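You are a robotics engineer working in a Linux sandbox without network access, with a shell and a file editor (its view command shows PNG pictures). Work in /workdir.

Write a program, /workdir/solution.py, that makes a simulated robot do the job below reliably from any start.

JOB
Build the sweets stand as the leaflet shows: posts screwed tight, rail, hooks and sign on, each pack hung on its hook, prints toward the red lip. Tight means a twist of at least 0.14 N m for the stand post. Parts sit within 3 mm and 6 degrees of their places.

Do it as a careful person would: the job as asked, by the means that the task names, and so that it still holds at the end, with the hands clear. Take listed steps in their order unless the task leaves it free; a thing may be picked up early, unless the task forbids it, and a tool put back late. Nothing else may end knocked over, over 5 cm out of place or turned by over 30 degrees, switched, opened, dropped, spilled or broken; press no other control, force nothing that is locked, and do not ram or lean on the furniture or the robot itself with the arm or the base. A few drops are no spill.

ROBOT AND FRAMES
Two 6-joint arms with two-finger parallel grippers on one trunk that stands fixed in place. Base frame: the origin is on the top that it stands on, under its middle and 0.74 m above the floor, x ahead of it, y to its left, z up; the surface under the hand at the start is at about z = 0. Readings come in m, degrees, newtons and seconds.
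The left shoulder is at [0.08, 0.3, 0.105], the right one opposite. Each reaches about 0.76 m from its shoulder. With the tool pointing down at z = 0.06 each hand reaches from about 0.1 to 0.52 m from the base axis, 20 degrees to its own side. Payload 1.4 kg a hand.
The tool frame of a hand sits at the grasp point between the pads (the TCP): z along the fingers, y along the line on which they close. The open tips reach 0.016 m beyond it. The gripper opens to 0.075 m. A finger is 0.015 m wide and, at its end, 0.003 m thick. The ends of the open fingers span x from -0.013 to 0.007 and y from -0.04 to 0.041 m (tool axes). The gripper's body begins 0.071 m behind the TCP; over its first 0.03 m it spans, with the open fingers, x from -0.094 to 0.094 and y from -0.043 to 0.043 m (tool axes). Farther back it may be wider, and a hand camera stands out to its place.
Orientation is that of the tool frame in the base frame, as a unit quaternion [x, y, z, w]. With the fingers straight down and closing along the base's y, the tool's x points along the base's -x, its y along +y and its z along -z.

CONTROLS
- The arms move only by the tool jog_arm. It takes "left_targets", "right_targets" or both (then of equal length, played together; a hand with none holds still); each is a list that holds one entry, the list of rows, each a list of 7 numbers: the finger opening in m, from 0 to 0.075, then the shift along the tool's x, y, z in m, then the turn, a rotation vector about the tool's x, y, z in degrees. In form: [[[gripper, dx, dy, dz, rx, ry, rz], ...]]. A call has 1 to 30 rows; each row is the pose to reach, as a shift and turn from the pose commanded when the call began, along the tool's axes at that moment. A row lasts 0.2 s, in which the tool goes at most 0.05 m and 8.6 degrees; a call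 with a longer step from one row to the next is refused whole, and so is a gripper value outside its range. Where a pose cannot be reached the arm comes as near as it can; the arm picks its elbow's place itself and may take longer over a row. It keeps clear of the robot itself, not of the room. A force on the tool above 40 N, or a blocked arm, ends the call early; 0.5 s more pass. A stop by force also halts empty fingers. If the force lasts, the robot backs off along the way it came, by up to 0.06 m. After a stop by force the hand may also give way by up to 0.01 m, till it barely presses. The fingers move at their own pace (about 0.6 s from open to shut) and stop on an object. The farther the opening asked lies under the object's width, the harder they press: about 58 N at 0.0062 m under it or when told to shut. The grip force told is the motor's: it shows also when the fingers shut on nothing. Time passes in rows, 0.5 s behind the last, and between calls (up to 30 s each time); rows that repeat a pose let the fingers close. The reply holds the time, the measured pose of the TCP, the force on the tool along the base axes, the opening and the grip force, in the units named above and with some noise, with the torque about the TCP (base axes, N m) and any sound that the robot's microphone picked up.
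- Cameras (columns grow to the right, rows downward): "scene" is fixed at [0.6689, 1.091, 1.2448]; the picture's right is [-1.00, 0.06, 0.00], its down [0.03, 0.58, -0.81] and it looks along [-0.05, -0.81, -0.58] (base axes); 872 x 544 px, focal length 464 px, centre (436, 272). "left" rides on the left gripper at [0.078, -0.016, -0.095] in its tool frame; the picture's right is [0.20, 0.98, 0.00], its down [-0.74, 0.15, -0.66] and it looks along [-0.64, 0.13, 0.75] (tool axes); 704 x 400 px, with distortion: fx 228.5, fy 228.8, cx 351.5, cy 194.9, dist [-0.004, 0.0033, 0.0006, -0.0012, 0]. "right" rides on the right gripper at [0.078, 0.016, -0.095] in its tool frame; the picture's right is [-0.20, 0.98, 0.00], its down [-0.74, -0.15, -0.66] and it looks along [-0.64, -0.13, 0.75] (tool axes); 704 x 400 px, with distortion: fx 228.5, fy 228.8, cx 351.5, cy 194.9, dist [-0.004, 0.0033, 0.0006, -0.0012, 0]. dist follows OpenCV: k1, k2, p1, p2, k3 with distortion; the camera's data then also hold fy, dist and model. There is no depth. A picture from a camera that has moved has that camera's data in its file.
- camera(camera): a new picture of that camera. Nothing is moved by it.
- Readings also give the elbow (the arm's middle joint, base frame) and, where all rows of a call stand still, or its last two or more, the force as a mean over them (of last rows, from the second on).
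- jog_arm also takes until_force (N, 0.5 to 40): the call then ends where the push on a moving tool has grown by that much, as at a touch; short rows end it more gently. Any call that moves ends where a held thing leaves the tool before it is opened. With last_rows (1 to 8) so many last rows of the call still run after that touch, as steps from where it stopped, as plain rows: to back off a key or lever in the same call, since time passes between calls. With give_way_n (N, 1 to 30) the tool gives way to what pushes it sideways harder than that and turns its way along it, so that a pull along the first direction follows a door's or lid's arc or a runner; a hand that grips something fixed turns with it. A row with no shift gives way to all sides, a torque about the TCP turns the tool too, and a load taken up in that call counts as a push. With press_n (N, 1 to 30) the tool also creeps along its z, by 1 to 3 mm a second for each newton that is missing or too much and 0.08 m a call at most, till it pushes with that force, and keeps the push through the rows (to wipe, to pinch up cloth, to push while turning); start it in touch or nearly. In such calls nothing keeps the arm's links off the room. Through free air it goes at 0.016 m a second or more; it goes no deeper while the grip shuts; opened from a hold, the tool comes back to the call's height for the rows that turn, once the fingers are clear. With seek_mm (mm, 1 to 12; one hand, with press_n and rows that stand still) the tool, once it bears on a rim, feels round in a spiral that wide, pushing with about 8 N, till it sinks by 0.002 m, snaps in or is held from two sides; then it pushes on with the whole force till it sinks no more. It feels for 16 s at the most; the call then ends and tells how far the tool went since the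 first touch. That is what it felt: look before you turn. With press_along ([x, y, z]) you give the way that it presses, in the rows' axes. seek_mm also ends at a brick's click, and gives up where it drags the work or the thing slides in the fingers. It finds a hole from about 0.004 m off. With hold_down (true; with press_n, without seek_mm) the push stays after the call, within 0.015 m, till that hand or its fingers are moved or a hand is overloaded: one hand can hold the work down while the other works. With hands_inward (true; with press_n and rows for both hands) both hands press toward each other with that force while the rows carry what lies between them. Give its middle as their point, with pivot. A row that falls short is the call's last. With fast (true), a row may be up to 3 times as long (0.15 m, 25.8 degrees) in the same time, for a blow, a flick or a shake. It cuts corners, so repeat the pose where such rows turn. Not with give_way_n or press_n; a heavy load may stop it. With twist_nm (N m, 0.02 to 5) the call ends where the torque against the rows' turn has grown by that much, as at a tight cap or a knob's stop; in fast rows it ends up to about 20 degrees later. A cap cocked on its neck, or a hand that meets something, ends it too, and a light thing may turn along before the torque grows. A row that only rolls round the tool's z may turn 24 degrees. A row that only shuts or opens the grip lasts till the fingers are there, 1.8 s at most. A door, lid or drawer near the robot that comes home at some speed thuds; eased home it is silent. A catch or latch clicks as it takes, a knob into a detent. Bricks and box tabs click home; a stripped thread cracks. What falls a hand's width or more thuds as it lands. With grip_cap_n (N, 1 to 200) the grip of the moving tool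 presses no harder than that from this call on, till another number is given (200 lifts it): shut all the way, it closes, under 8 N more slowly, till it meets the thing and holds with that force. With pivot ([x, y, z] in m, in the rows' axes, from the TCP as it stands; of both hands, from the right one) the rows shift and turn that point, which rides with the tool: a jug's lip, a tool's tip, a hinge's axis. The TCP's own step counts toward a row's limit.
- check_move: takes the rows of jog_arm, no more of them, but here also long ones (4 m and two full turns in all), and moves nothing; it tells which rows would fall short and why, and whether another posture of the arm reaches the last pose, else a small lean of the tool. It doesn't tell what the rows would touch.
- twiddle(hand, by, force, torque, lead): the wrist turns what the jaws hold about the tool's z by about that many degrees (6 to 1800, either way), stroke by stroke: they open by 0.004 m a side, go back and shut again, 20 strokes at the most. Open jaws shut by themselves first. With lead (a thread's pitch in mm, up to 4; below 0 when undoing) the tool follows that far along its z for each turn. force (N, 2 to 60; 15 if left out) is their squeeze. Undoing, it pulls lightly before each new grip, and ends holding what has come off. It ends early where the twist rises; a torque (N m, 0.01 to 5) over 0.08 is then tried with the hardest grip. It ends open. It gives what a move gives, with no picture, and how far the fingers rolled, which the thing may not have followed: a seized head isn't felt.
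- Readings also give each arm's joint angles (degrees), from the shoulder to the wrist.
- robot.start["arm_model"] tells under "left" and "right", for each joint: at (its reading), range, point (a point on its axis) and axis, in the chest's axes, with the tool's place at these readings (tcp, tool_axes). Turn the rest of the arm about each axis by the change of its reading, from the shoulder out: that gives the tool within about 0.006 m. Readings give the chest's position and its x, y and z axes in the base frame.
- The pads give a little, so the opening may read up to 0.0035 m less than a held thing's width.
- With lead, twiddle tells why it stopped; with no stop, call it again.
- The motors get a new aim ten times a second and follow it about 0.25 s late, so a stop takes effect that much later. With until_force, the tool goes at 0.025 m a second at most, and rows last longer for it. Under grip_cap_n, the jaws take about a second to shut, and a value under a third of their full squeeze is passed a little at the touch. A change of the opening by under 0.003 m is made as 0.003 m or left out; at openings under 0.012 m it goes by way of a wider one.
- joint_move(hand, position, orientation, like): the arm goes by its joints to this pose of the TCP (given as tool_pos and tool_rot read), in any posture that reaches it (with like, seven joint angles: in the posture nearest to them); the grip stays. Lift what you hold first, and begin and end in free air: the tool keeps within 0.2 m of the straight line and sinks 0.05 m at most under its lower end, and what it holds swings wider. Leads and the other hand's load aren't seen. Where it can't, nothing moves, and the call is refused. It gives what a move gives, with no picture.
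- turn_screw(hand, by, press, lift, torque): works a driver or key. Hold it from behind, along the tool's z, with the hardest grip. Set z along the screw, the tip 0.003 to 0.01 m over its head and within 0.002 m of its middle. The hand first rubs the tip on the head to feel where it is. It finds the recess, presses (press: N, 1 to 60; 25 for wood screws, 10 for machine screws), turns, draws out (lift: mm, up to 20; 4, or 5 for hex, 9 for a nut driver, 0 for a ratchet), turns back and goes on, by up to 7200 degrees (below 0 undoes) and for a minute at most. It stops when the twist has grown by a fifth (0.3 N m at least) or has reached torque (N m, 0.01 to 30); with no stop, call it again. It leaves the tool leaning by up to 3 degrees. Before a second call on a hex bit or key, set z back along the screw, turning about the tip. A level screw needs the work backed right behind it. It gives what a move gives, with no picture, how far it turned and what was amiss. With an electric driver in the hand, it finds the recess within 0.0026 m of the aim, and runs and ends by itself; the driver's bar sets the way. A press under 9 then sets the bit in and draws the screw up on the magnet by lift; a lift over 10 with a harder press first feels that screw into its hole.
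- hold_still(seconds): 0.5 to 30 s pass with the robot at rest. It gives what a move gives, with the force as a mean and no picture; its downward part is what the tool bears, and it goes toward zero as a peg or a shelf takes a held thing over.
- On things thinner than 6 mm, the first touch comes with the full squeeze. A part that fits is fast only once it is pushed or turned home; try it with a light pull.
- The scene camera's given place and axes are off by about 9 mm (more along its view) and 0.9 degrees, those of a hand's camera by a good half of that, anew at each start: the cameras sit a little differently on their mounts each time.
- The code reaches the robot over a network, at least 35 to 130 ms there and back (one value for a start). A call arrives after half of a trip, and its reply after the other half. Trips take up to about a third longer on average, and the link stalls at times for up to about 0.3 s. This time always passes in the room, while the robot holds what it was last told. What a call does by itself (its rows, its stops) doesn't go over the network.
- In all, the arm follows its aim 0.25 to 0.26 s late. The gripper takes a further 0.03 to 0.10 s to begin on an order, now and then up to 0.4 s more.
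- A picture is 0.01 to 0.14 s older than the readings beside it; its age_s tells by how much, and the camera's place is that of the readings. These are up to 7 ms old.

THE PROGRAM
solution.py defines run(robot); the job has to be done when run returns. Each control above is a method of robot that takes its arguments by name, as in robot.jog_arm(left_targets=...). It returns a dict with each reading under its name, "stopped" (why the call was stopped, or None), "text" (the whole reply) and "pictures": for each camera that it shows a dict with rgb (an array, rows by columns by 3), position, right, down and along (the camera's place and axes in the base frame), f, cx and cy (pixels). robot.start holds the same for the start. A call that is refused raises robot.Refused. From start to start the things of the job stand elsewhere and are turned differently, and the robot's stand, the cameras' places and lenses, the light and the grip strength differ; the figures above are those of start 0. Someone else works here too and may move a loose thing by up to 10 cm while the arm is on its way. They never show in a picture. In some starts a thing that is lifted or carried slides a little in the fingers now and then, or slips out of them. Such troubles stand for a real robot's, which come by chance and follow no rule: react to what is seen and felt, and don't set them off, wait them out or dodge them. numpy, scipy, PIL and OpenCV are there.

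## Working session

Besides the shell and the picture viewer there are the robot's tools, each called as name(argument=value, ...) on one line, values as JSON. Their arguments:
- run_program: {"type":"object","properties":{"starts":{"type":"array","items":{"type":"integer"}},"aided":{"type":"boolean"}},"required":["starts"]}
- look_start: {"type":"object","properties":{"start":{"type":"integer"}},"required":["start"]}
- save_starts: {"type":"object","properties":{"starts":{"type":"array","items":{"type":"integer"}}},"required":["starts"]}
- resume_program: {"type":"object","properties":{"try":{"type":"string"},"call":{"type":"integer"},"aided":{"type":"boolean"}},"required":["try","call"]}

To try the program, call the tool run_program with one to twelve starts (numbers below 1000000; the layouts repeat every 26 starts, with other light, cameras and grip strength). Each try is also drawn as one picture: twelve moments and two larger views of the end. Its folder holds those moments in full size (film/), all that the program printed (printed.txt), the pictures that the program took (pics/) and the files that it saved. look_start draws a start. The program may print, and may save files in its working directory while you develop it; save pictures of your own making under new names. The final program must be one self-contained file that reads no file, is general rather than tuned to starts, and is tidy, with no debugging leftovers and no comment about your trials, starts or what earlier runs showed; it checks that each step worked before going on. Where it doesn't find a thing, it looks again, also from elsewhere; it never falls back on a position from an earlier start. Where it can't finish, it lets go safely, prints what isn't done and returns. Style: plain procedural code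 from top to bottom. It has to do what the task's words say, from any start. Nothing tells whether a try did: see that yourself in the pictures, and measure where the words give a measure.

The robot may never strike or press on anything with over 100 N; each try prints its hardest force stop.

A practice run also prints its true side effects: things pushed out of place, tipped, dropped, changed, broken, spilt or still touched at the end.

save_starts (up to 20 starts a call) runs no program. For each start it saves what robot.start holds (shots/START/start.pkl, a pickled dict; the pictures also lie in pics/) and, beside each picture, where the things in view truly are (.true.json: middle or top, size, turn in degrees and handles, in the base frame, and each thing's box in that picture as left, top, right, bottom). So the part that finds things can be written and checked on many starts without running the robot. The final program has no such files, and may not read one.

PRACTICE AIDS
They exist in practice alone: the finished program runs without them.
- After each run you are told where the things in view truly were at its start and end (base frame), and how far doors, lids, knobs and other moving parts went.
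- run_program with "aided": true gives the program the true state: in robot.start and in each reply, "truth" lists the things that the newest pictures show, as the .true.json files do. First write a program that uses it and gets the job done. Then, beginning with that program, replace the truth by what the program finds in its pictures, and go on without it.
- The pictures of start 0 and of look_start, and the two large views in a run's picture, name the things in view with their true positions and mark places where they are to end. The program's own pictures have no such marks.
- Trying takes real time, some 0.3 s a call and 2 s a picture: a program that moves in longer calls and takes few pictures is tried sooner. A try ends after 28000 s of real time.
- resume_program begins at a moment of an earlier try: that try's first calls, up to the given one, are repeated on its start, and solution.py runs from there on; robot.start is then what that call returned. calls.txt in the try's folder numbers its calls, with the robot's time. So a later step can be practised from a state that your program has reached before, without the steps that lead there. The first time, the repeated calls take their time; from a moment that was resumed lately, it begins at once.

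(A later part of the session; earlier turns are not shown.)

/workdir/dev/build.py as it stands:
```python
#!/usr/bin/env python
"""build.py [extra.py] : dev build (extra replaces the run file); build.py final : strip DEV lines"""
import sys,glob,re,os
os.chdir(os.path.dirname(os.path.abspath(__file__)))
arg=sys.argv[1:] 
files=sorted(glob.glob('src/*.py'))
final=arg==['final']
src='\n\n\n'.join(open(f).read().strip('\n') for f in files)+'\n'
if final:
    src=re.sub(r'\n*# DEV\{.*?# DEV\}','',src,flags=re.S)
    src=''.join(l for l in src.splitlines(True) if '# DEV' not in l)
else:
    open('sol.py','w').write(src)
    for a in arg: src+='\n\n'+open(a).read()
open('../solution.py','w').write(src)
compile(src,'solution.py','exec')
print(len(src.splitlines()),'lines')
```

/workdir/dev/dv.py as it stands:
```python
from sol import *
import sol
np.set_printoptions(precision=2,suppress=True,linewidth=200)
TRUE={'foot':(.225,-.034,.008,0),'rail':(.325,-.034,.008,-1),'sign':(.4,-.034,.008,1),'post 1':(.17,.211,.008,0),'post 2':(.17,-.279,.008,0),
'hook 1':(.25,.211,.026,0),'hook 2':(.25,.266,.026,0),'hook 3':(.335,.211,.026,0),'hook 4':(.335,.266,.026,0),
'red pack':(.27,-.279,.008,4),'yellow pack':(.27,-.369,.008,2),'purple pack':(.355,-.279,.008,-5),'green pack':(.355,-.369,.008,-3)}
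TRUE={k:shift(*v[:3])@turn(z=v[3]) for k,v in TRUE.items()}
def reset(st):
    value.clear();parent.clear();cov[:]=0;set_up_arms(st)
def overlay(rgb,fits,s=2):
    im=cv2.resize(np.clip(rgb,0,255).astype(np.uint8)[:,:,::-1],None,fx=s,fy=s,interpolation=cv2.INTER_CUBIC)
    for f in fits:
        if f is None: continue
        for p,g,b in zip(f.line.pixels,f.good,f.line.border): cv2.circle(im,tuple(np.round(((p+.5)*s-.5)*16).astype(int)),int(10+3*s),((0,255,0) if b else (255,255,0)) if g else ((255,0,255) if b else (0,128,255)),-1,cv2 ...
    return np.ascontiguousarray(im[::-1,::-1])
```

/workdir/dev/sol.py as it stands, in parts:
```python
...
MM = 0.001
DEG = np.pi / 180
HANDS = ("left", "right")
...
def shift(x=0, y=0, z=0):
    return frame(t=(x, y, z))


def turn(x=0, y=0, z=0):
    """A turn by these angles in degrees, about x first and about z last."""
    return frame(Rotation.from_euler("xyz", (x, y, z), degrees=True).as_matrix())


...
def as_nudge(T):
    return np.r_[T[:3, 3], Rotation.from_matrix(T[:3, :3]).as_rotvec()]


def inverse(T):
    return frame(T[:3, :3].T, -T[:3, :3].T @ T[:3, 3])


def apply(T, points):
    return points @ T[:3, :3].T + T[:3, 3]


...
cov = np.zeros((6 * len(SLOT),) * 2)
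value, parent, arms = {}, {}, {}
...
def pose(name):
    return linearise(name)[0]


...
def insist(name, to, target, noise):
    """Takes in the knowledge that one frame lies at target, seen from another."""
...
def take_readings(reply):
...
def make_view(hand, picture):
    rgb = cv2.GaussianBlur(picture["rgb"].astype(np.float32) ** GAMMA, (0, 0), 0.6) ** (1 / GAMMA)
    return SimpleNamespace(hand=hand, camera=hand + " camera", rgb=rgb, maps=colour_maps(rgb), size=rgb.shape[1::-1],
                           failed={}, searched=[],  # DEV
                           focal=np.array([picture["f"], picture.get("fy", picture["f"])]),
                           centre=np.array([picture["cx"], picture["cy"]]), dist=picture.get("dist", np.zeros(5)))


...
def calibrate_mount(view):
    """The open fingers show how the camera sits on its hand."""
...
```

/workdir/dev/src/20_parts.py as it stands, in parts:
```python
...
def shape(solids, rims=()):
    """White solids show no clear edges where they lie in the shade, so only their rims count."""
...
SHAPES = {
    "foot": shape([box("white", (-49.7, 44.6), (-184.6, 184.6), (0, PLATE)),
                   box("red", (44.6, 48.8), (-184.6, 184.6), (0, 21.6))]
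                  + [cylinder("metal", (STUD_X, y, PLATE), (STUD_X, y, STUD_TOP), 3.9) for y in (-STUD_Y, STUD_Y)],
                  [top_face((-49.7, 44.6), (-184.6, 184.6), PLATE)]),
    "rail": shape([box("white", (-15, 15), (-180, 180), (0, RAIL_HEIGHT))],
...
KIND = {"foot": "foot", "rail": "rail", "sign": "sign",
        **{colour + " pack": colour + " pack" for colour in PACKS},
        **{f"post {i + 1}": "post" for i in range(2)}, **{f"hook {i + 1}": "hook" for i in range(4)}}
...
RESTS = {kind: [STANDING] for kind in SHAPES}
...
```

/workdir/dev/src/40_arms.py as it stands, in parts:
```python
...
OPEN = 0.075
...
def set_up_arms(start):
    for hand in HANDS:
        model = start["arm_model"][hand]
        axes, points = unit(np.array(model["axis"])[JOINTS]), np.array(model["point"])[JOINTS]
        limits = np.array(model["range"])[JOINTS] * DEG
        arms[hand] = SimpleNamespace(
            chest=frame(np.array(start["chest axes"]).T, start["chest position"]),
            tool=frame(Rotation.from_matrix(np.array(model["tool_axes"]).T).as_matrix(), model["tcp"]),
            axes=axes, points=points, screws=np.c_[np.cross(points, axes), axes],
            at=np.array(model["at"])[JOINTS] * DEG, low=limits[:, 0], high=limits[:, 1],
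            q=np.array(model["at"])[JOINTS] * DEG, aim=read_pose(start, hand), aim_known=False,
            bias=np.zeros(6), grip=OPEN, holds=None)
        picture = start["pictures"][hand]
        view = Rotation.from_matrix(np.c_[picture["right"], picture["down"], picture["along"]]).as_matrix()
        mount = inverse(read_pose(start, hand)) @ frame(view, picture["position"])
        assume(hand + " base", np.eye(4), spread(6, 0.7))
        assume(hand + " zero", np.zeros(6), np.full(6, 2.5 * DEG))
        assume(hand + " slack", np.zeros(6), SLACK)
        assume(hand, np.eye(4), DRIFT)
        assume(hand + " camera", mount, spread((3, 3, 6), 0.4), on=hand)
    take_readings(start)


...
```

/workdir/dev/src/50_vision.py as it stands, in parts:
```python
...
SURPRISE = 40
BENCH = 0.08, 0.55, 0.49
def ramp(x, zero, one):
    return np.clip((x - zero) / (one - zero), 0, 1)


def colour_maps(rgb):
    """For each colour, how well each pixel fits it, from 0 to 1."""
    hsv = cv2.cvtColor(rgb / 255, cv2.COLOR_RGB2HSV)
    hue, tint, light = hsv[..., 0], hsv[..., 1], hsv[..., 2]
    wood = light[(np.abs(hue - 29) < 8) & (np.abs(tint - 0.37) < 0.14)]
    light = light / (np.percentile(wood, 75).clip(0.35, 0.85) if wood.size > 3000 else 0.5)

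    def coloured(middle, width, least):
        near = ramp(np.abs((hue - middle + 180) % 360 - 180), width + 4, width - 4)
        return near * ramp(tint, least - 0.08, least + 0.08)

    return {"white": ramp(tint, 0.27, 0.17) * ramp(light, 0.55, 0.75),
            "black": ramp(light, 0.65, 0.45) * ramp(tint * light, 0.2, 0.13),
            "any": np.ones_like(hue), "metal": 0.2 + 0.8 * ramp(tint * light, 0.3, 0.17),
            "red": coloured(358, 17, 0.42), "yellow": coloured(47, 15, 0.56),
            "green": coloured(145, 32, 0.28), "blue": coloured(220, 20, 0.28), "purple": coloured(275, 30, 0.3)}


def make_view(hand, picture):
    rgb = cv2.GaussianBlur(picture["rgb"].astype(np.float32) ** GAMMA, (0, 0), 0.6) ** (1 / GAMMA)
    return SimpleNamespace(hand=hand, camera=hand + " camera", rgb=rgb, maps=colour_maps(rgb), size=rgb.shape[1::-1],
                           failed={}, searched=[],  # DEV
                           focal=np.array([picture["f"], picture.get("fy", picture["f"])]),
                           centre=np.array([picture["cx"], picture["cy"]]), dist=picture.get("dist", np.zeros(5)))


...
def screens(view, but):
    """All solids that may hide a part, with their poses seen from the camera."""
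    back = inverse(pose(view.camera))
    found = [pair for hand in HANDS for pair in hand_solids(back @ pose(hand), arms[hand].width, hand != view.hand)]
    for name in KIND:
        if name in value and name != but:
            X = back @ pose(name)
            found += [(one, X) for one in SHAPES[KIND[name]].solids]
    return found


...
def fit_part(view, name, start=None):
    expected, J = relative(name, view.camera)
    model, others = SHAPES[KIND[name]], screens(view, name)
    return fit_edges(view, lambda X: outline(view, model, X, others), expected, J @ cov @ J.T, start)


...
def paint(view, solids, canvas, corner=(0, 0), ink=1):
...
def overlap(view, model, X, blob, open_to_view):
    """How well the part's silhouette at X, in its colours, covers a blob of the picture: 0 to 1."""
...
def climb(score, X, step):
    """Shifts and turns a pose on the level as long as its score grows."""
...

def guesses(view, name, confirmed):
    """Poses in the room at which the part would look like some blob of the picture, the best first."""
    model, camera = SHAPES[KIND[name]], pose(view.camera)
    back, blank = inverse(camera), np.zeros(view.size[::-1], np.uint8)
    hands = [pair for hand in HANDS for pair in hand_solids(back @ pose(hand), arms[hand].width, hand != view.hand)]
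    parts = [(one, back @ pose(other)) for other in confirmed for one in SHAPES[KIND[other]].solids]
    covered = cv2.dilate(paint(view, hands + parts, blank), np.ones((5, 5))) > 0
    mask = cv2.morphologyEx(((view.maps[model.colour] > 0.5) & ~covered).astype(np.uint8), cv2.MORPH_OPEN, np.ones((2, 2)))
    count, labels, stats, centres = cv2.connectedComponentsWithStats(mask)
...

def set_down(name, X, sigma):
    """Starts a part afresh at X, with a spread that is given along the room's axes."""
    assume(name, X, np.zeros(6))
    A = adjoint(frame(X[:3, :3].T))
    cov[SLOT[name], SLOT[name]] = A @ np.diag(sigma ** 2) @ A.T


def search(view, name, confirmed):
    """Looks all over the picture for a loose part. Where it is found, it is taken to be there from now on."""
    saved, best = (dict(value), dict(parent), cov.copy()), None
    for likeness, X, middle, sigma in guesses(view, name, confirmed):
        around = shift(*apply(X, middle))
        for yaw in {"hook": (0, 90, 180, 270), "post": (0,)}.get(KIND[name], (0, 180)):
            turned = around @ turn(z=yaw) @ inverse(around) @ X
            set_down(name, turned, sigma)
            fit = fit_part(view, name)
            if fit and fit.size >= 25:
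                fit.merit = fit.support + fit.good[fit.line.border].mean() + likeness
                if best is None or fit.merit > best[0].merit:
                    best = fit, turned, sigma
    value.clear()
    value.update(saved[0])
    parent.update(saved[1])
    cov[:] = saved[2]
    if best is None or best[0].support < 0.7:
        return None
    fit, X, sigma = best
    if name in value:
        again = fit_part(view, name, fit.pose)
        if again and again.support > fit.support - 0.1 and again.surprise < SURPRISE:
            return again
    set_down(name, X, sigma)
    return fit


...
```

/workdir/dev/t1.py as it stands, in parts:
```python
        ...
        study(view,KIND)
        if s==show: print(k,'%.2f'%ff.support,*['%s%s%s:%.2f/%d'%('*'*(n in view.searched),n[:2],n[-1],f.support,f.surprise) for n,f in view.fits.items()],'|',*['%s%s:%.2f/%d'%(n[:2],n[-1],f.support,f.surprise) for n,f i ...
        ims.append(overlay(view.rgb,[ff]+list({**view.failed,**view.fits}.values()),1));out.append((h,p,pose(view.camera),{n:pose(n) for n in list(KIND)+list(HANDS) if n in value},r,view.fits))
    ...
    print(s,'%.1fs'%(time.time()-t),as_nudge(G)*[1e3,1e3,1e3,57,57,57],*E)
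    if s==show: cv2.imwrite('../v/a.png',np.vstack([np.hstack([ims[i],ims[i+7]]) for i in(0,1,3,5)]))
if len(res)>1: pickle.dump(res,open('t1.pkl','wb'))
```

```bash
cd /workdir/dev; python - <<'E'
p='src/50_vision.py';s=open(p).read()
def rep(a,b):
    global s
    assert a in s,a; s=s.replace(a,b)
rep('''    """For each colour, how well each pixel fits it, from 0 to 1."""
    hsv = cv2.cvtColor(rgb / 255, cv2.COLOR_RGB2HSV)
    hue, tint, light = hsv[..., 0], hsv[..., 1], hsv[..., 2]
    wood = light[(np.abs(hue - 29) < 8) & (np.abs(tint - 0.37) < 0.14)]
    light = light / (np.percentile(wood, 75).clip(0.35, 0.85) if wood.size > 3000 else 0.5)
''','''    """For each colour, how well each pixel fits it, from 0 to 1. The picture is scaled so that white is 1."""
    hue, tint, light = cv2.split(cv2.cvtColor(rgb.astype(np.float32), cv2.COLOR_RGB2HSV))
''')
rep('''ramp(tint, 0.27, 0.17) * ramp(light, 0.55, 0.75),
            "black": ramp(light, 0.65, 0.45) * ramp(tint * light, 0.2, 0.13),
            "any": np.ones_like(hue), "metal": 0.2 + 0.8 * ramp(tint * light, 0.3, 0.17),''','''ramp(tint, 0.27, 0.17) * ramp(light, 0.36, 0.5),
            "black": ramp(light, 0.43, 0.3) * ramp(tint * light, 0.13, 0.09),
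            "any": np.ones_like(hue), "metal": 0.2 + 0.8 * ramp(tint * light, 0.2, 0.11),''')
rep('"yellow": coloured(47, 15, 0.56)','"yellow": coloured(46, 15, 0.54)')
rep('''rgb=rgb, maps=colour_maps(rgb), size=rgb.shape[1::-1],''','''rgb=rgb, size=rgb.shape[1::-1],
                           maps=colour_maps(rgb / arms[hand].white),''')
a=s.index('def guesses');b=s.index('def set_down')
s=s[:a]+'''def guesses(view, name):
    """Poses in the room at which the part would look like some blob of the picture, the best first."""
    model, camera = SHAPES[KIND[name]], pose(view.camera)
    back, blank = inverse(camera), np.zeros(view.size[::-1], np.uint8)
    covered = cv2.dilate(paint(view, screens(view, view.missed), blank), np.ones((5, 5))) > 0
    mask = cv2.morphologyEx(((view.maps[model.colour] > 0.5) & ~covered).astype(np.uint8), cv2.MORPH_OPEN, np.ones((2, 2)))
    count, labels, stats, centres = cv2.connectedComponentsWithStats(mask)
    length = np.ptp(model.solids[0].corners, axis=0).max()
    middles = [one.corners.mean(0) for one in model.solids[:2] if one.colour == model.colour]
    found = []
    for label in np.flatnonzero(stats[1:, 4] > 40) + 1:
        ray = camera[:3, :3] @ np.r_[(centres[label] - view.centre) / view.focal, 1]
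        blob = SimpleNamespace(mask=labels == label, area=stats[label, 4])

        def score(X):
            return overlap(view, model, back @ X, blob, ~covered)

        for rest, sigma in RESTS[KIND[name]]:
            seeds = []
            for middle in apply(rest, np.array(middles)):
                depth = (middle[2] - camera[2, 3]) / min(ray[2], -1e-6)
                x, y, _ = camera[:3, 3] + depth * ray
                extent = stats[label, 2:4].max() * depth / view.focal[0]
                if BENCH[0] < x < BENCH[1] and abs(y) < BENCH[2] and 0.3 < extent / length < 3.5:
                    seeds += [shift(x, y) @ turn(z=yaw) @ shift(*-middle[:2]) @ rest for yaw in range(0, 360, 15)]
            seed = max(seeds, key=score, default=None)
            if seeds and score(seed) > 0.15:
                found.append((*climb(score, seed, min(length / 3, 0.016)), score, sigma))
    return sorted((guess for guess in found if guess[0] > 0.5), key=lambda guess: -guess[0])[:3]


'''+s[b:]
a=s.index('def search')
s=s[:a]+'''def middle_of(name):
    return apply(pose(name), SHAPES[KIND[name]].solids[0].corners.mean(0))


def search(view, name):
    """Looks all over the picture for a loose part. Where it is found, it is taken to be there from now on."""
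    saved, best = (dict(value), dict(parent), cov.copy()), None
    for _, X, likeness, sigma in guesses(view, name):
        around = shift(*apply(X, SHAPES[KIND[name]].solids[0].corners.mean(0)))
        for yaw in {"hook": (0, 90, 180, 270), "post": (0,)}.get(KIND[name], (0, 180)):
            set_down(name, around @ turn(z=yaw) @ inverse(around) @ X, sigma)
            fit = fit_part(view, name)
            if fit and fit.size >= 25:
                fit.merit = fit.support + fit.good[fit.line.border].mean() + likeness(pose(view.camera) @ fit.pose)
                if best is None or fit.merit > best[0].merit:
                    best = fit, value[name], sigma
    value.clear()
    value.update(saved[0])
    parent.update(saved[1])
    cov[:] = saved[2]
    if best is None or best[0].support < 0.78 or best[0].merit < 2.3:
        return None
    fit, X, sigma = best
    if name in value:
        again = fit_part(view, name, fit.pose)
        if again and again.support > fit.support - 0.1 and again.surprise < SURPRISE:
            return again
    set_down(name, X, sigma)
    return fit


def take_in(view, name, fit):
    insist(name, view.camera, fit.measured, fit.noise)
    view.fits[name] = fit
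    if name == "foot":
        on_white = (fit.line.pixels - 4 * fit.line.normals)[fit.good & (fit.line.colours == "white")]
        if len(on_white) > 100:
            x, y = on_white.astype(int).T
            arms[view.hand].white = np.median(view.rgb[y, x], axis=0)


def study(view, loose):
    """Takes in all that a picture shows. Loose parts that are not where they were are searched for."""
    view.fits, view.missed, gone = {}, [], []
    for name in KIND:
        fit = fit_part(view, name) if name in value else None
        if fit and fit.support > 0.55 and fit.surprise < SURPRISE:
            take_in(view, name, fit)
        elif name not in value or fit:
            view.missed.append(name)
            view.failed[name] = fit  # DEV
            if fit and fit.size >= 25 and fit.good[fit.line.border].mean() < 0.4:
                gone.append(name)
    for name in [name for name in view.missed if name in loose]:
        fit = search(view, name)
        if fit:
            take_in(view, name, fit)
            view.missed.remove(name)
            view.searched.append(name)  # DEV
            for twin in loose:
                if twin != name and twin in value and np.linalg.norm(middle_of(twin) - middle_of(name)) < 12 * MM:
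                    del value[twin]
        elif name in gone and name in value:
            del value[name]
'''
rep('if name in value and name != but:','if name in value and name not in but:')
rep('screens(view, name)','screens(view, [name])')
open(p,'w').write(s)
p='src/40_arms.py';s=open(p).read()
rep('grip=OPEN, holds=None)','grip=OPEN, holds=None, white=np.full(3, 195.0))')
open(p,'w').write(s)
s=open('t1.py').read()
s=s.replace("'%s%s%s:%.2f/%d'%('*'*(n in view.searched),n[:2],n[-1],f.support,f.surprise)","'%s%s%s:%.2f/%d%s'%('*'*(n in view.searched),n[:2],n[-1],f.support,f.surprise,'(%.1f)'%f.merit if hasattr(f,'merit') else '')")
s=s.replace("        if s==show: print(k","        if s!=show and view.searched: out2.append('%d:'%k+','.join(n[:2]+n[-1] for n in view.searched))\n        if s==show: print(k").replace("ims=[];","ims=[];out2=[];").replace("    if s==show: cv2","    print('   ',*out2)\n    if s==show: cv2")
open('t1.py','w').write(s)
E
./build.py; python t1.py 6
```

```text
813 lines
0.93 0.95 1 7.6s [-1.41  4.61 -0.2  -0.   -0.05 -0.5 ] 0.0/0 0.2/180 0.6/-0 0.7/-0 0.5/-1 0.9/-0 0.4/-0 0.3/0 0.5/0 0.8/-1 0.6/-0 0.8/-1 1.0/-1
    2:fot,ral,sin,puk,grk,rek,po1,ho1,ho2 4:po2 9:yek,ho3,ho4
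0.97 0.95 2 6.9s [13.27  8.77 -0.1  -0.01 -0.02 -0.71] 0.0/0 0.2/-0 0.6/-0 0.5/-0 0.6/-0 0.7/0 0.4/-0 0.3/0 1.0/0 0.7/0 1.0/-1 1.2/0 0.9/0
    2:fot,ral,sin,puk,grk,rek,ho1,ho2,ho3,ho4 5:po1 6:fot,po2 9:fot,yek
0.91 0.90 4 6.0s [ 0.48  6.09 -0.14  0.   -0.04 -0.2 ] 0.0/0 0.2/-0 0.6/-0 0.4/-180 0.5/-0 0.7/-0 0.3/-0 0.2/0 0.7/0 0.6/0 1.0/-0 1.1/-0 1.0/0
    2:fot,ral,sin,grk,rek,po1,ho1,ho2,ho3,ho4 4:puk 5:po1 6:po2 9:yek,grk
0.90 0.93 5 6.4s [ 0.83 -0.81 -0.14 -0.01 -0.03  0.46] 0.0/0 0.2/180 0.4/0 0.5/-0 0.4/0 0.7/0 0.4/-0 0.4/0 0.3/0 0.7/-0 0.5/0 0.6/0 0.8/-0
    2:fot,ral,sin,yek,rek,po1,ho1 1:ho2,ho3,ho4 4:po2 9:puk,grk
0.91 0.84 2 0.91 *fot:0.98/1(2.9) *ral:1.00/0(2.8) *sin:1.00/0(2.8) *yek:0.88/2(2.5) *rek:0.98/2(2.7) *po1:1.00/0(2.9) *po2:1.00/5(2.8) *ho1:1.00/9(2.6) *ho2:1.00/7(2.7) *ho3:0.91/3(2.6) *ho4:0.95/4(2.5) |
1 0.92 fot:1.00/3 ral:1.00/0 sin:0.99/1 ho1:0.96/1 ho2:1.00/1 ho3:1.00/0 ho4:0.92/1 |
3 0.93 fot:0.97/3 ral:1.00/1 sin:0.97/3 rek:0.82/3 | yek:0.39/0
4 0.91 fot:0.96/1 ral:1.00/0 sin:0.91/3 po1:1.00/1 po2:0.93/2 ho2:0.82/2 |
5 0.93 fot:0.93/1 ral:1.00/1 sin:0.86/0 po1:1.00/1 po2:0.80/6 ho2:0.92/4 ho4:0.86/4 | yek:0.24/0 rek:0.50/0
6 0.91 fot:0.79/2 ral:1.00/0 sin:0.97/0 po2:0.95/1 ho1:1.00/1 ho2:0.86/0 ho3:1.00/2 ho4:0.88/2 |
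0 0.81 sin:0.96/3 ho1:1.00/0 ho4:1.00/1 |
9 0.94 fot:1.00/1 ral:1.00/1 sin:0.99/0 yek:0.80/2 rek:0.94/1 po1:1.00/1 po2:1.00/0 ho1:1.00/0 ho2:0.86/2 ho3:0.84/2 ho4:1.00/1 |
8 0.86 fot:0.96/10 ral:1.00/1 sin:1.00/0 yek:0.94/1 rek:0.87/1 po1:0.90/5 |
10 0.95 fot:1.00/2 ral:1.00/0 sin:0.91/1 ho1:0.87/1 ho2:1.00/1 ho3:1.00/0 ho4:1.00/0 |
11 0.95 fot:0.94/1 ral:1.00/1 sin:0.96/5 po1:0.91/2 po2:1.00/2 ho4:0.79/1 |
12 0.89 fot:0.94/6 ral:1.00/0 sin:0.87/1 po2:1.00/1 ho1:0.92/0 ho2:1.00/0 ho3:1.00/1 ho4:1.00/0 |
13 0.96 fot:0.76/8 ral:1.00/1 sin:0.89/0 yek:0.94/1 rek:0.75/3 po1:0.69/2 ho4:1.00/0 | ho2:0.29/0
7 0.93 sin:0.72/3 |
6 6.2s [-14.25  -2.16  -0.17   0.    -0.03  -0.46] 0.0/0 0.2/-0 0.5/0 purple pack MISSING 0.4/-0 green pack MISSING 0.3/0 0.1/0 0.5/0 1.0/-0 0.7/0 1.0/-0 0.8/0
   
0.92 0.88 7 6.4s [ 1.   -0.25 -0.11  0.   -0.03 -0.28] 0.0/0 0.1/180 0.4/-0 0.4/0 0.6/0 0.8/0 0.4/-0 0.5/0 0.4/0 0.8/-0 0.4/0 0.8/-0 0.7/0
    2:fot,ral,sin,rek,ho1,ho2,ho3 1:ho4 4:puk 5:po1,po2 9:yek,grk
0.88 0.95 8 5.8s [-2.14  1.88 -0.2  -0.01 -0.04 -0.83] 0.0/0 0.3/-0 0.5/-0 0.3/0 0.5/-0 green pack MISSING 0.2/0 0.6/0 0.3/0 1.0/-0 0.7/0 1.1/-0 0.9/0
    2:fot,ral,sin,rek,po1,ho1,ho2,ho3,ho4 3:puk 5:po2 9:yek
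0.95 0.97 9 6.3s [-0.8  -4.35 -0.11  0.   -0.03  0.97] 0.0/0 0.2/180 0.4/-0 0.3/-179 0.5/-0 0.6/0 0.1/0 0.6/0 0.7/0 0.9/-0 0.6/0 1.0/-0 0.7/0
    2:fot,ral,sin,rek,po1,ho1,ho2,ho3 1:ho4 4:puk 5:po2 9:yek 13:grk
```

```bash
cd /workdir/dev; cat > t10.py <<'E'
from dv import *
import sys
s=int(sys.argv[1]);K=int(sys.argv[2])
st,V=pickle.load(open(f'../runs/015_start{s}/views.pkl','rb'));reset(st)
for h in HANDS: calibrate_mount(make_view(h,st['pictures'][h]))
for k in (2,1,3,4,5,6,0,9,8,10,11,12,13,7):
    h,r,p=V[k];take_readings(r);view=make_view(h,p);calibrate_mount(view);study(view,KIND)
    if k==K: break
print('missed',view.missed,'searched',view.searched,{n:(f.support,f.surprise) for n,f in view.failed.items() if f})
F=[]
for name in view.missed:
    for sc,X,lk,sigma in guesses(view,name):
        around = shift(*apply(X, SHAPES[KIND[name]].solids[0].corners.mean(0)))
        for yaw in {"hook": (0, 90, 180, 270), "post": (0,)}.get(KIND[name], (0, 180)):
            set_down(name, around @ turn(z=yaw) @ inverse(around) @ X, sigma)
            fit = fit_part(view, name);del value[name]
            if fit:
                W=pose(view.camera) @ fit.pose
                print(name,'%.2f'%sc,yaw,X[:2,3]*1e3,'sup %.2f good %.2f like %.2f size %d'%(fit.support,fit.good[fit.line.border].mean(),lk(W),fit.size),W[:2,3]*1e3,'%.0f'%(as_nudge(W)[5]/DEG))
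                if yaw==0:F.append(fit)
m=view.maps
M=np.dstack([m['red']+m['yellow']+m['purple']*.6+m['white']*.6,m['green']+m['yellow']+m['white']*.6+m['black']*.25,m['blue']+m['purple']+m['white']*.6+m['black']*.25])*255
cv2.imwrite('../v/a.png',np.vstack([overlay(view.rgb,F+[f for f in view.failed.values()],2),overlay(M,[],2)]))
E
python t10.py 6 9
```

```text
missed ['purple pack', 'green pack'] searched [] {}
purple pack 0.79 0 [ 381.68 -275.01] sup 0.78 good 0.84 like 0.75 size 115 [ 381.76 -275.06] -4
purple pack 0.79 180 [ 381.68 -275.01] sup 0.51 good 0.63 like 0.42 size 79 [ 381.57 -275.  ] 177
green pack 0.84 0 [ 383.61 -365.85] sup 0.69 good 0.80 like 0.80 size 121 [ 384.23 -365.98] -2
green pack 0.84 180 [ 383.61 -365.85] sup 0.62 good 0.73 like 0.51 size 77 [ 384.11 -366.08] 179
```

View /workdir/v/a.png

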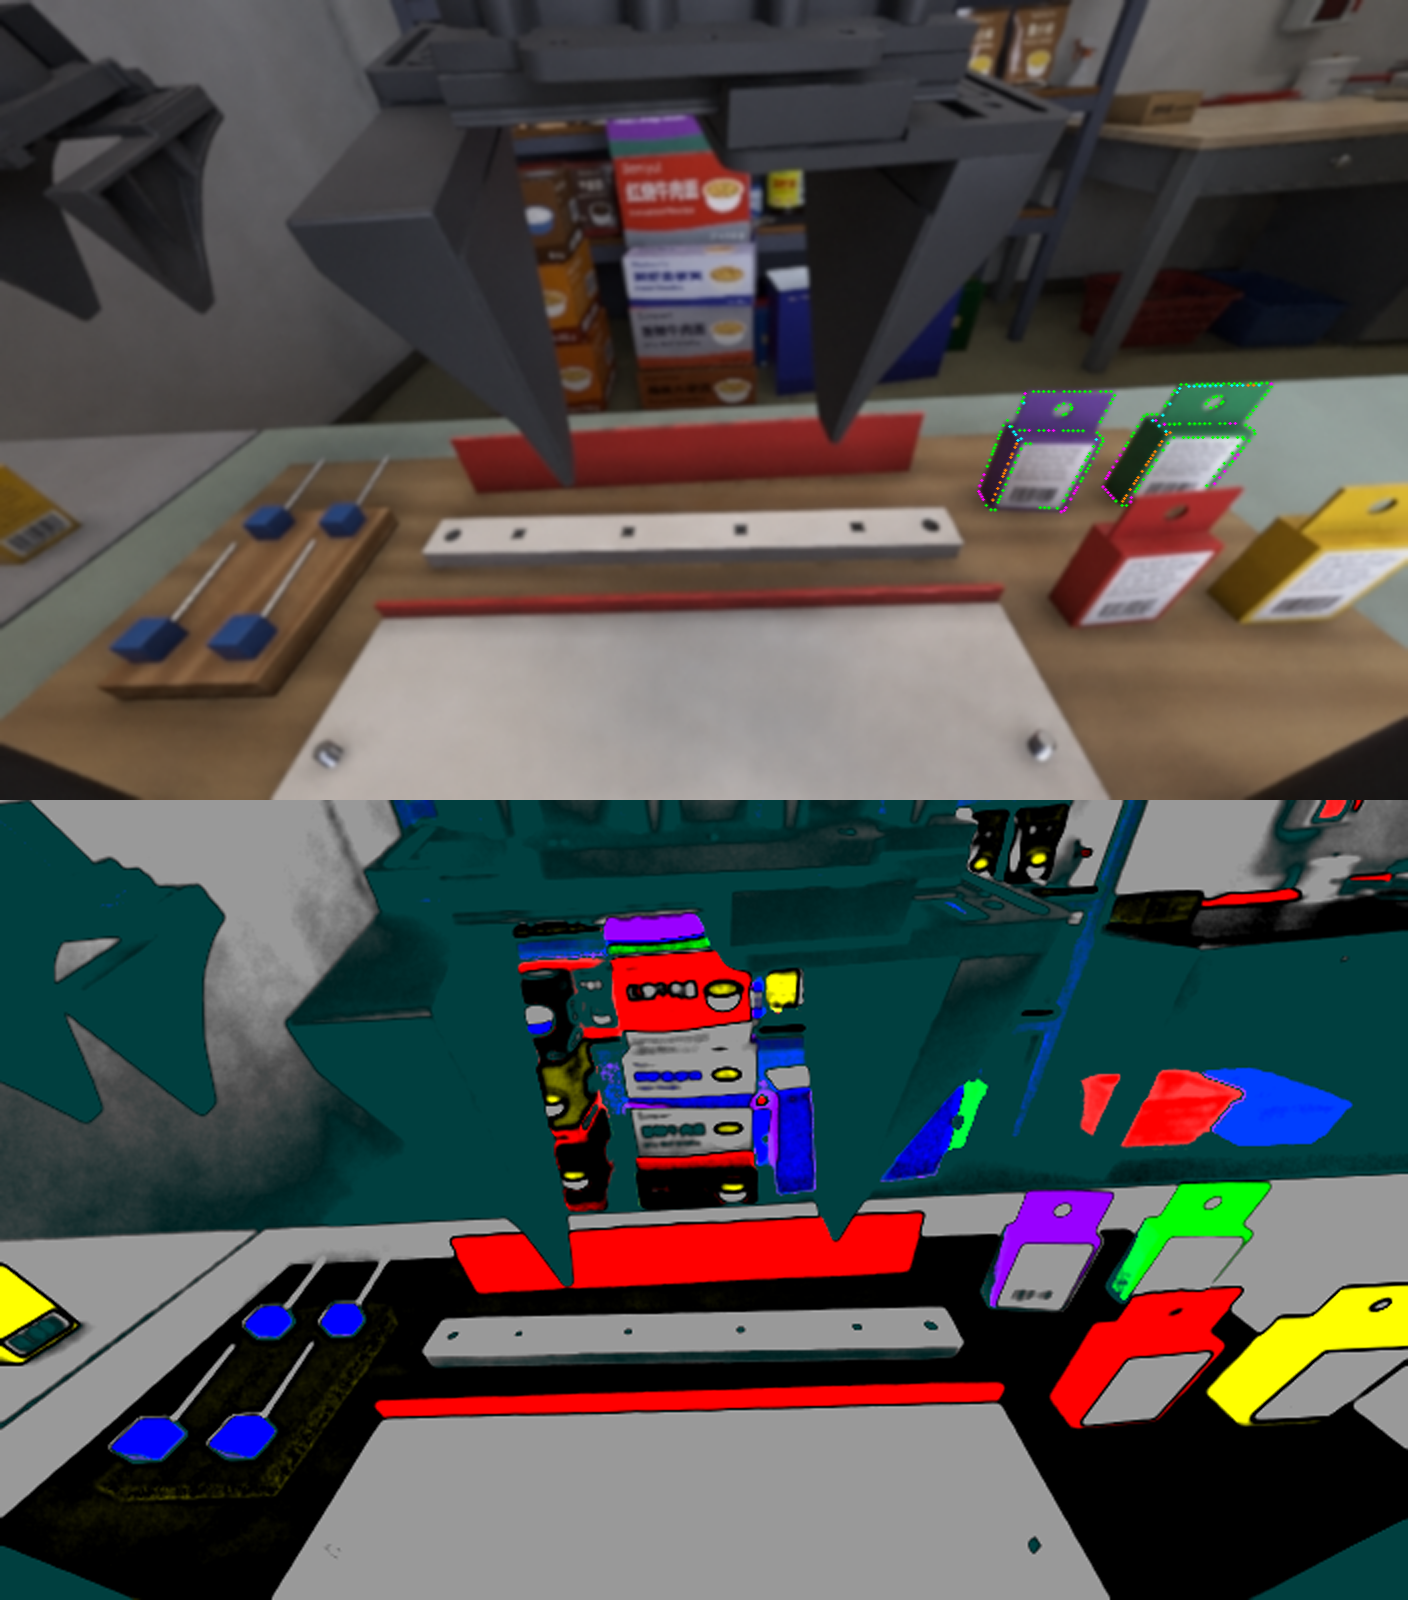

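```bash
cd /workdir/dev; python - <<'E'
p='src/50_vision.py';s=open(p).read()
def rep(a,b):
    global s
    assert a in s,a; s=s.replace(a,b)
rep('''        return near * ramp(tint, least - 0.08, least + 0.08)
''','''        return np.maximum(near * ramp(tint, least - 0.08, least + 0.08), 0.45 * dark)
''')
rep('''cv2.COLOR_RGB2HSV))
''','''cv2.COLOR_RGB2HSV))
    dark = ramp(light, 0.43, 0.3) * ramp(tint * light, 0.14, 0.1)
''')
rep('''
            "black": ramp(light, 0.43, 0.3) * ramp(tint * light, 0.13, 0.09),''',''' "black": dark,''')
rep('best[0].support < 0.78 or best[0].merit < 2.3','best[0].support < 0.72 or best[0].merit < 2.3')
open(p,'w').write(s)
E
./build.py; python t1.py 99;  python t10.py 1 2;python t10.py 2 6
```

```text
813 lines
0.93 0.95 1 7.5s [-4.19  2.12 -0.21 -0.   -0.05 -0.56] 0.0/0 0.2/180 0.6/-0 0.7/-0 0.5/-1 0.9/-0 0.4/-0 0.3/0 0.5/0 0.8/-0 0.5/-0 0.9/-1 1.1/-1
    2:fot,ral,sin,puk,grk,rek,po1,ho1,ho2 4:po2 9:yek,ho3,ho4
0.97 0.95 2 6.5s [14.98  6.1  -0.08 -0.01 -0.02 -0.57] 0.0/0 0.3/-0 0.7/-0 0.5/-0 0.6/-0 0.7/0 0.4/-0 0.4/0 0.2/0 0.9/-1 0.6/0 1.2/0 0.9/0
    2:fot,ral,sin,puk,grk,rek,po1,ho1,ho2,ho3,ho4 5:po2 6:fot 9:fot,yek
0.91 0.90 4 6.0s [-1.59  9.81 -0.12  0.01 -0.04 -0.62] 0.0/0 0.2/-0 0.6/-0 0.4/-0 0.4/-0 0.6/-0 0.3/-0 0.5/0 0.0/0 0.6/0 0.9/-0 1.1/-0 0.9/0
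    2:fot,ral,sin,grk,rek,po1,ho1,ho2,ho3,ho4 4:puk 5:po2 9:yek
0.90 0.93 5 6.1s [ 0.48  3.54 -0.15 -0.01 -0.03 -0.56] 0.0/0 0.2/180 0.5/-0 0.4/-0 0.4/0 0.7/0 0.4/-0 0.3/0 0.2/0 0.7/-0 0.5/0 0.5/0 0.9/-0
    2:fot,ral,sin,yek,rek,po1,ho1,ho2 1:ho3,ho4 3:puk 4:po2 9:grk
0.91 0.84 6 6.4s [-19.47   4.88  -0.18   0.    -0.04  -0.36] 0.0/0 0.2/-0 0.5/-0 0.3/0 0.2/-0 0.6/0 0.3/0 0.1/0 0.5/0 1.0/-0 0.7/0 1.0/-0 0.8/0
    2:fot,ral,sin,puk,grk,rek,po1,po2,ho1,ho2,ho3,ho4 9:yek
0.92 0.88 7 6.7s [-3.55  5.75 -0.1   0.01 -0.03 -0.3 ] 0.0/0 0.1/180 0.4/-0 0.4/0 0.6/-0 0.8/0 0.4/-0 0.4/0 0.5/0 0.8/-0 0.5/0 0.8/-0 0.6/1
    2:fot,ral,sin,grk,rek,ho1,ho2,ho3 1:ho4 3:puk 5:po1,po2 9:yek,grk
0.88 0.95 8 6.5s [-7.64  3.46 -0.2  -0.01 -0.04 -1.26] 0.0/0 0.3/-0 0.5/-0 0.3/0 0.5/-0 0.6/-0 0.3/0 0.6/0 0.5/0 1.0/-0 0.6/0 1.1/-0 0.8/0
    2:fot,ral,sin,grk,rek,po1,ho1,ho2,ho3,ho4 3:puk 5:po2 9:yek,grk 8:fot
0.95 0.97 9 6.2s [-1.08 -2.62 -0.1  -0.   -0.03  0.89] 0.0/0 0.2/180 0.4/-0 0.3/0 0.4/-0 0.6/-0 0.1/0 0.6/0 0.7/0 0.9/-0 0.6/0 1.0/-0 0.6/0
    2:fot,ral,sin,rek,po1,ho1,ho2,ho3 1:ho4 3:puk 5:po2 9:yek,grk
missed ['yellow pack', 'post 2', 'hook 3', 'hook 4'] searched ['foot', 'rail', 'sign', 'purple pack', 'green pack', 'red pack', 'post 1', 'hook 1', 'hook 2'] {}
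yellow pack 0.61 0 [313.05 422.22] sup 0.29 good 0.36 like 0.59 size 154 [320.77 422.68] 65
yellow pack 0.61 180 [313.05 422.22] sup 0.33 good 0.44 like 0.39 size 87 [320.66 422.74] -118
hook 3 0.77 0 [347.38 210.22] sup 1.00 good 1.00 like 0.29 size 37 [344.21 207.76] -1
hook 3 0.77 90 [347.38 210.22] sup 0.43 good 0.59 like 0.29 size 54 [344.04 207.71] 98
hook 3 0.77 180 [347.38 210.22] sup 0.83 good 0.87 like 0.29 size 38 [344.36 207.97] -179
hook 3 0.77 270 [347.38 210.22] sup 0.37 good 0.56 like 0.29 size 45 [344.06 207.68] -83
hook 3 0.75 0 [348.94 265.75] sup 0.36 good 0.50 like 0.31 size 50 [345.4  262.96] 98
hook 3 0.75 90 [348.94 265.75] sup 0.68 good 0.71 like 0.30 size 49 [345.34 263.01] -178
hook 3 0.75 180 [348.94 265.75] sup 0.57 good 0.66 like 0.30 size 44 [345.4  262.93] -79
hook 3 0.75 270 [348.94 265.75] sup 0.95 good 0.97 like 0.30 size 40 [345.44 262.78] -1
hook 4 0.77 0 [347.38 210.22] sup 1.00 good 1.00 like 0.29 size 37 [344.21 207.76] -1
hook 4 0.77 90 [347.38 210.22] sup 0.43 good 0.59 like 0.29 size 54 [344.04 207.71] 98
hook 4 0.77 180 [347.38 210.22] sup 0.83 good 0.87 like 0.29 size 38 [344.36 207.97] -179
hook 4 0.77 270 [347.38 210.22] sup 0.37 good 0.56 like 0.29 size 45 [344.06 207.68] -83
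hook 4 0.75 0 [348.94 265.75] sup 0.36 good 0.50 like 0.31 size 50 [345.4  262.96] 98
hook 4 0.75 90 [348.94 265.75] sup 0.68 good 0.71 like 0.30 size 49 [345.34 263.01] -178
hook 4 0.75 180 [348.94 265.75] sup 0.57 good 0.66 like 0.30 size 44 [345.4  262.93] -79
hook 4 0.75 270 [348.94 265.75] sup 0.95 good 0.97 like 0.30 size 40 [345.44 262.78] -1
missed ['yellow pack'] searched ['foot'] {'foot': (np.float64(0.5468845748281147), np.float64(8.029073055745465))}
```

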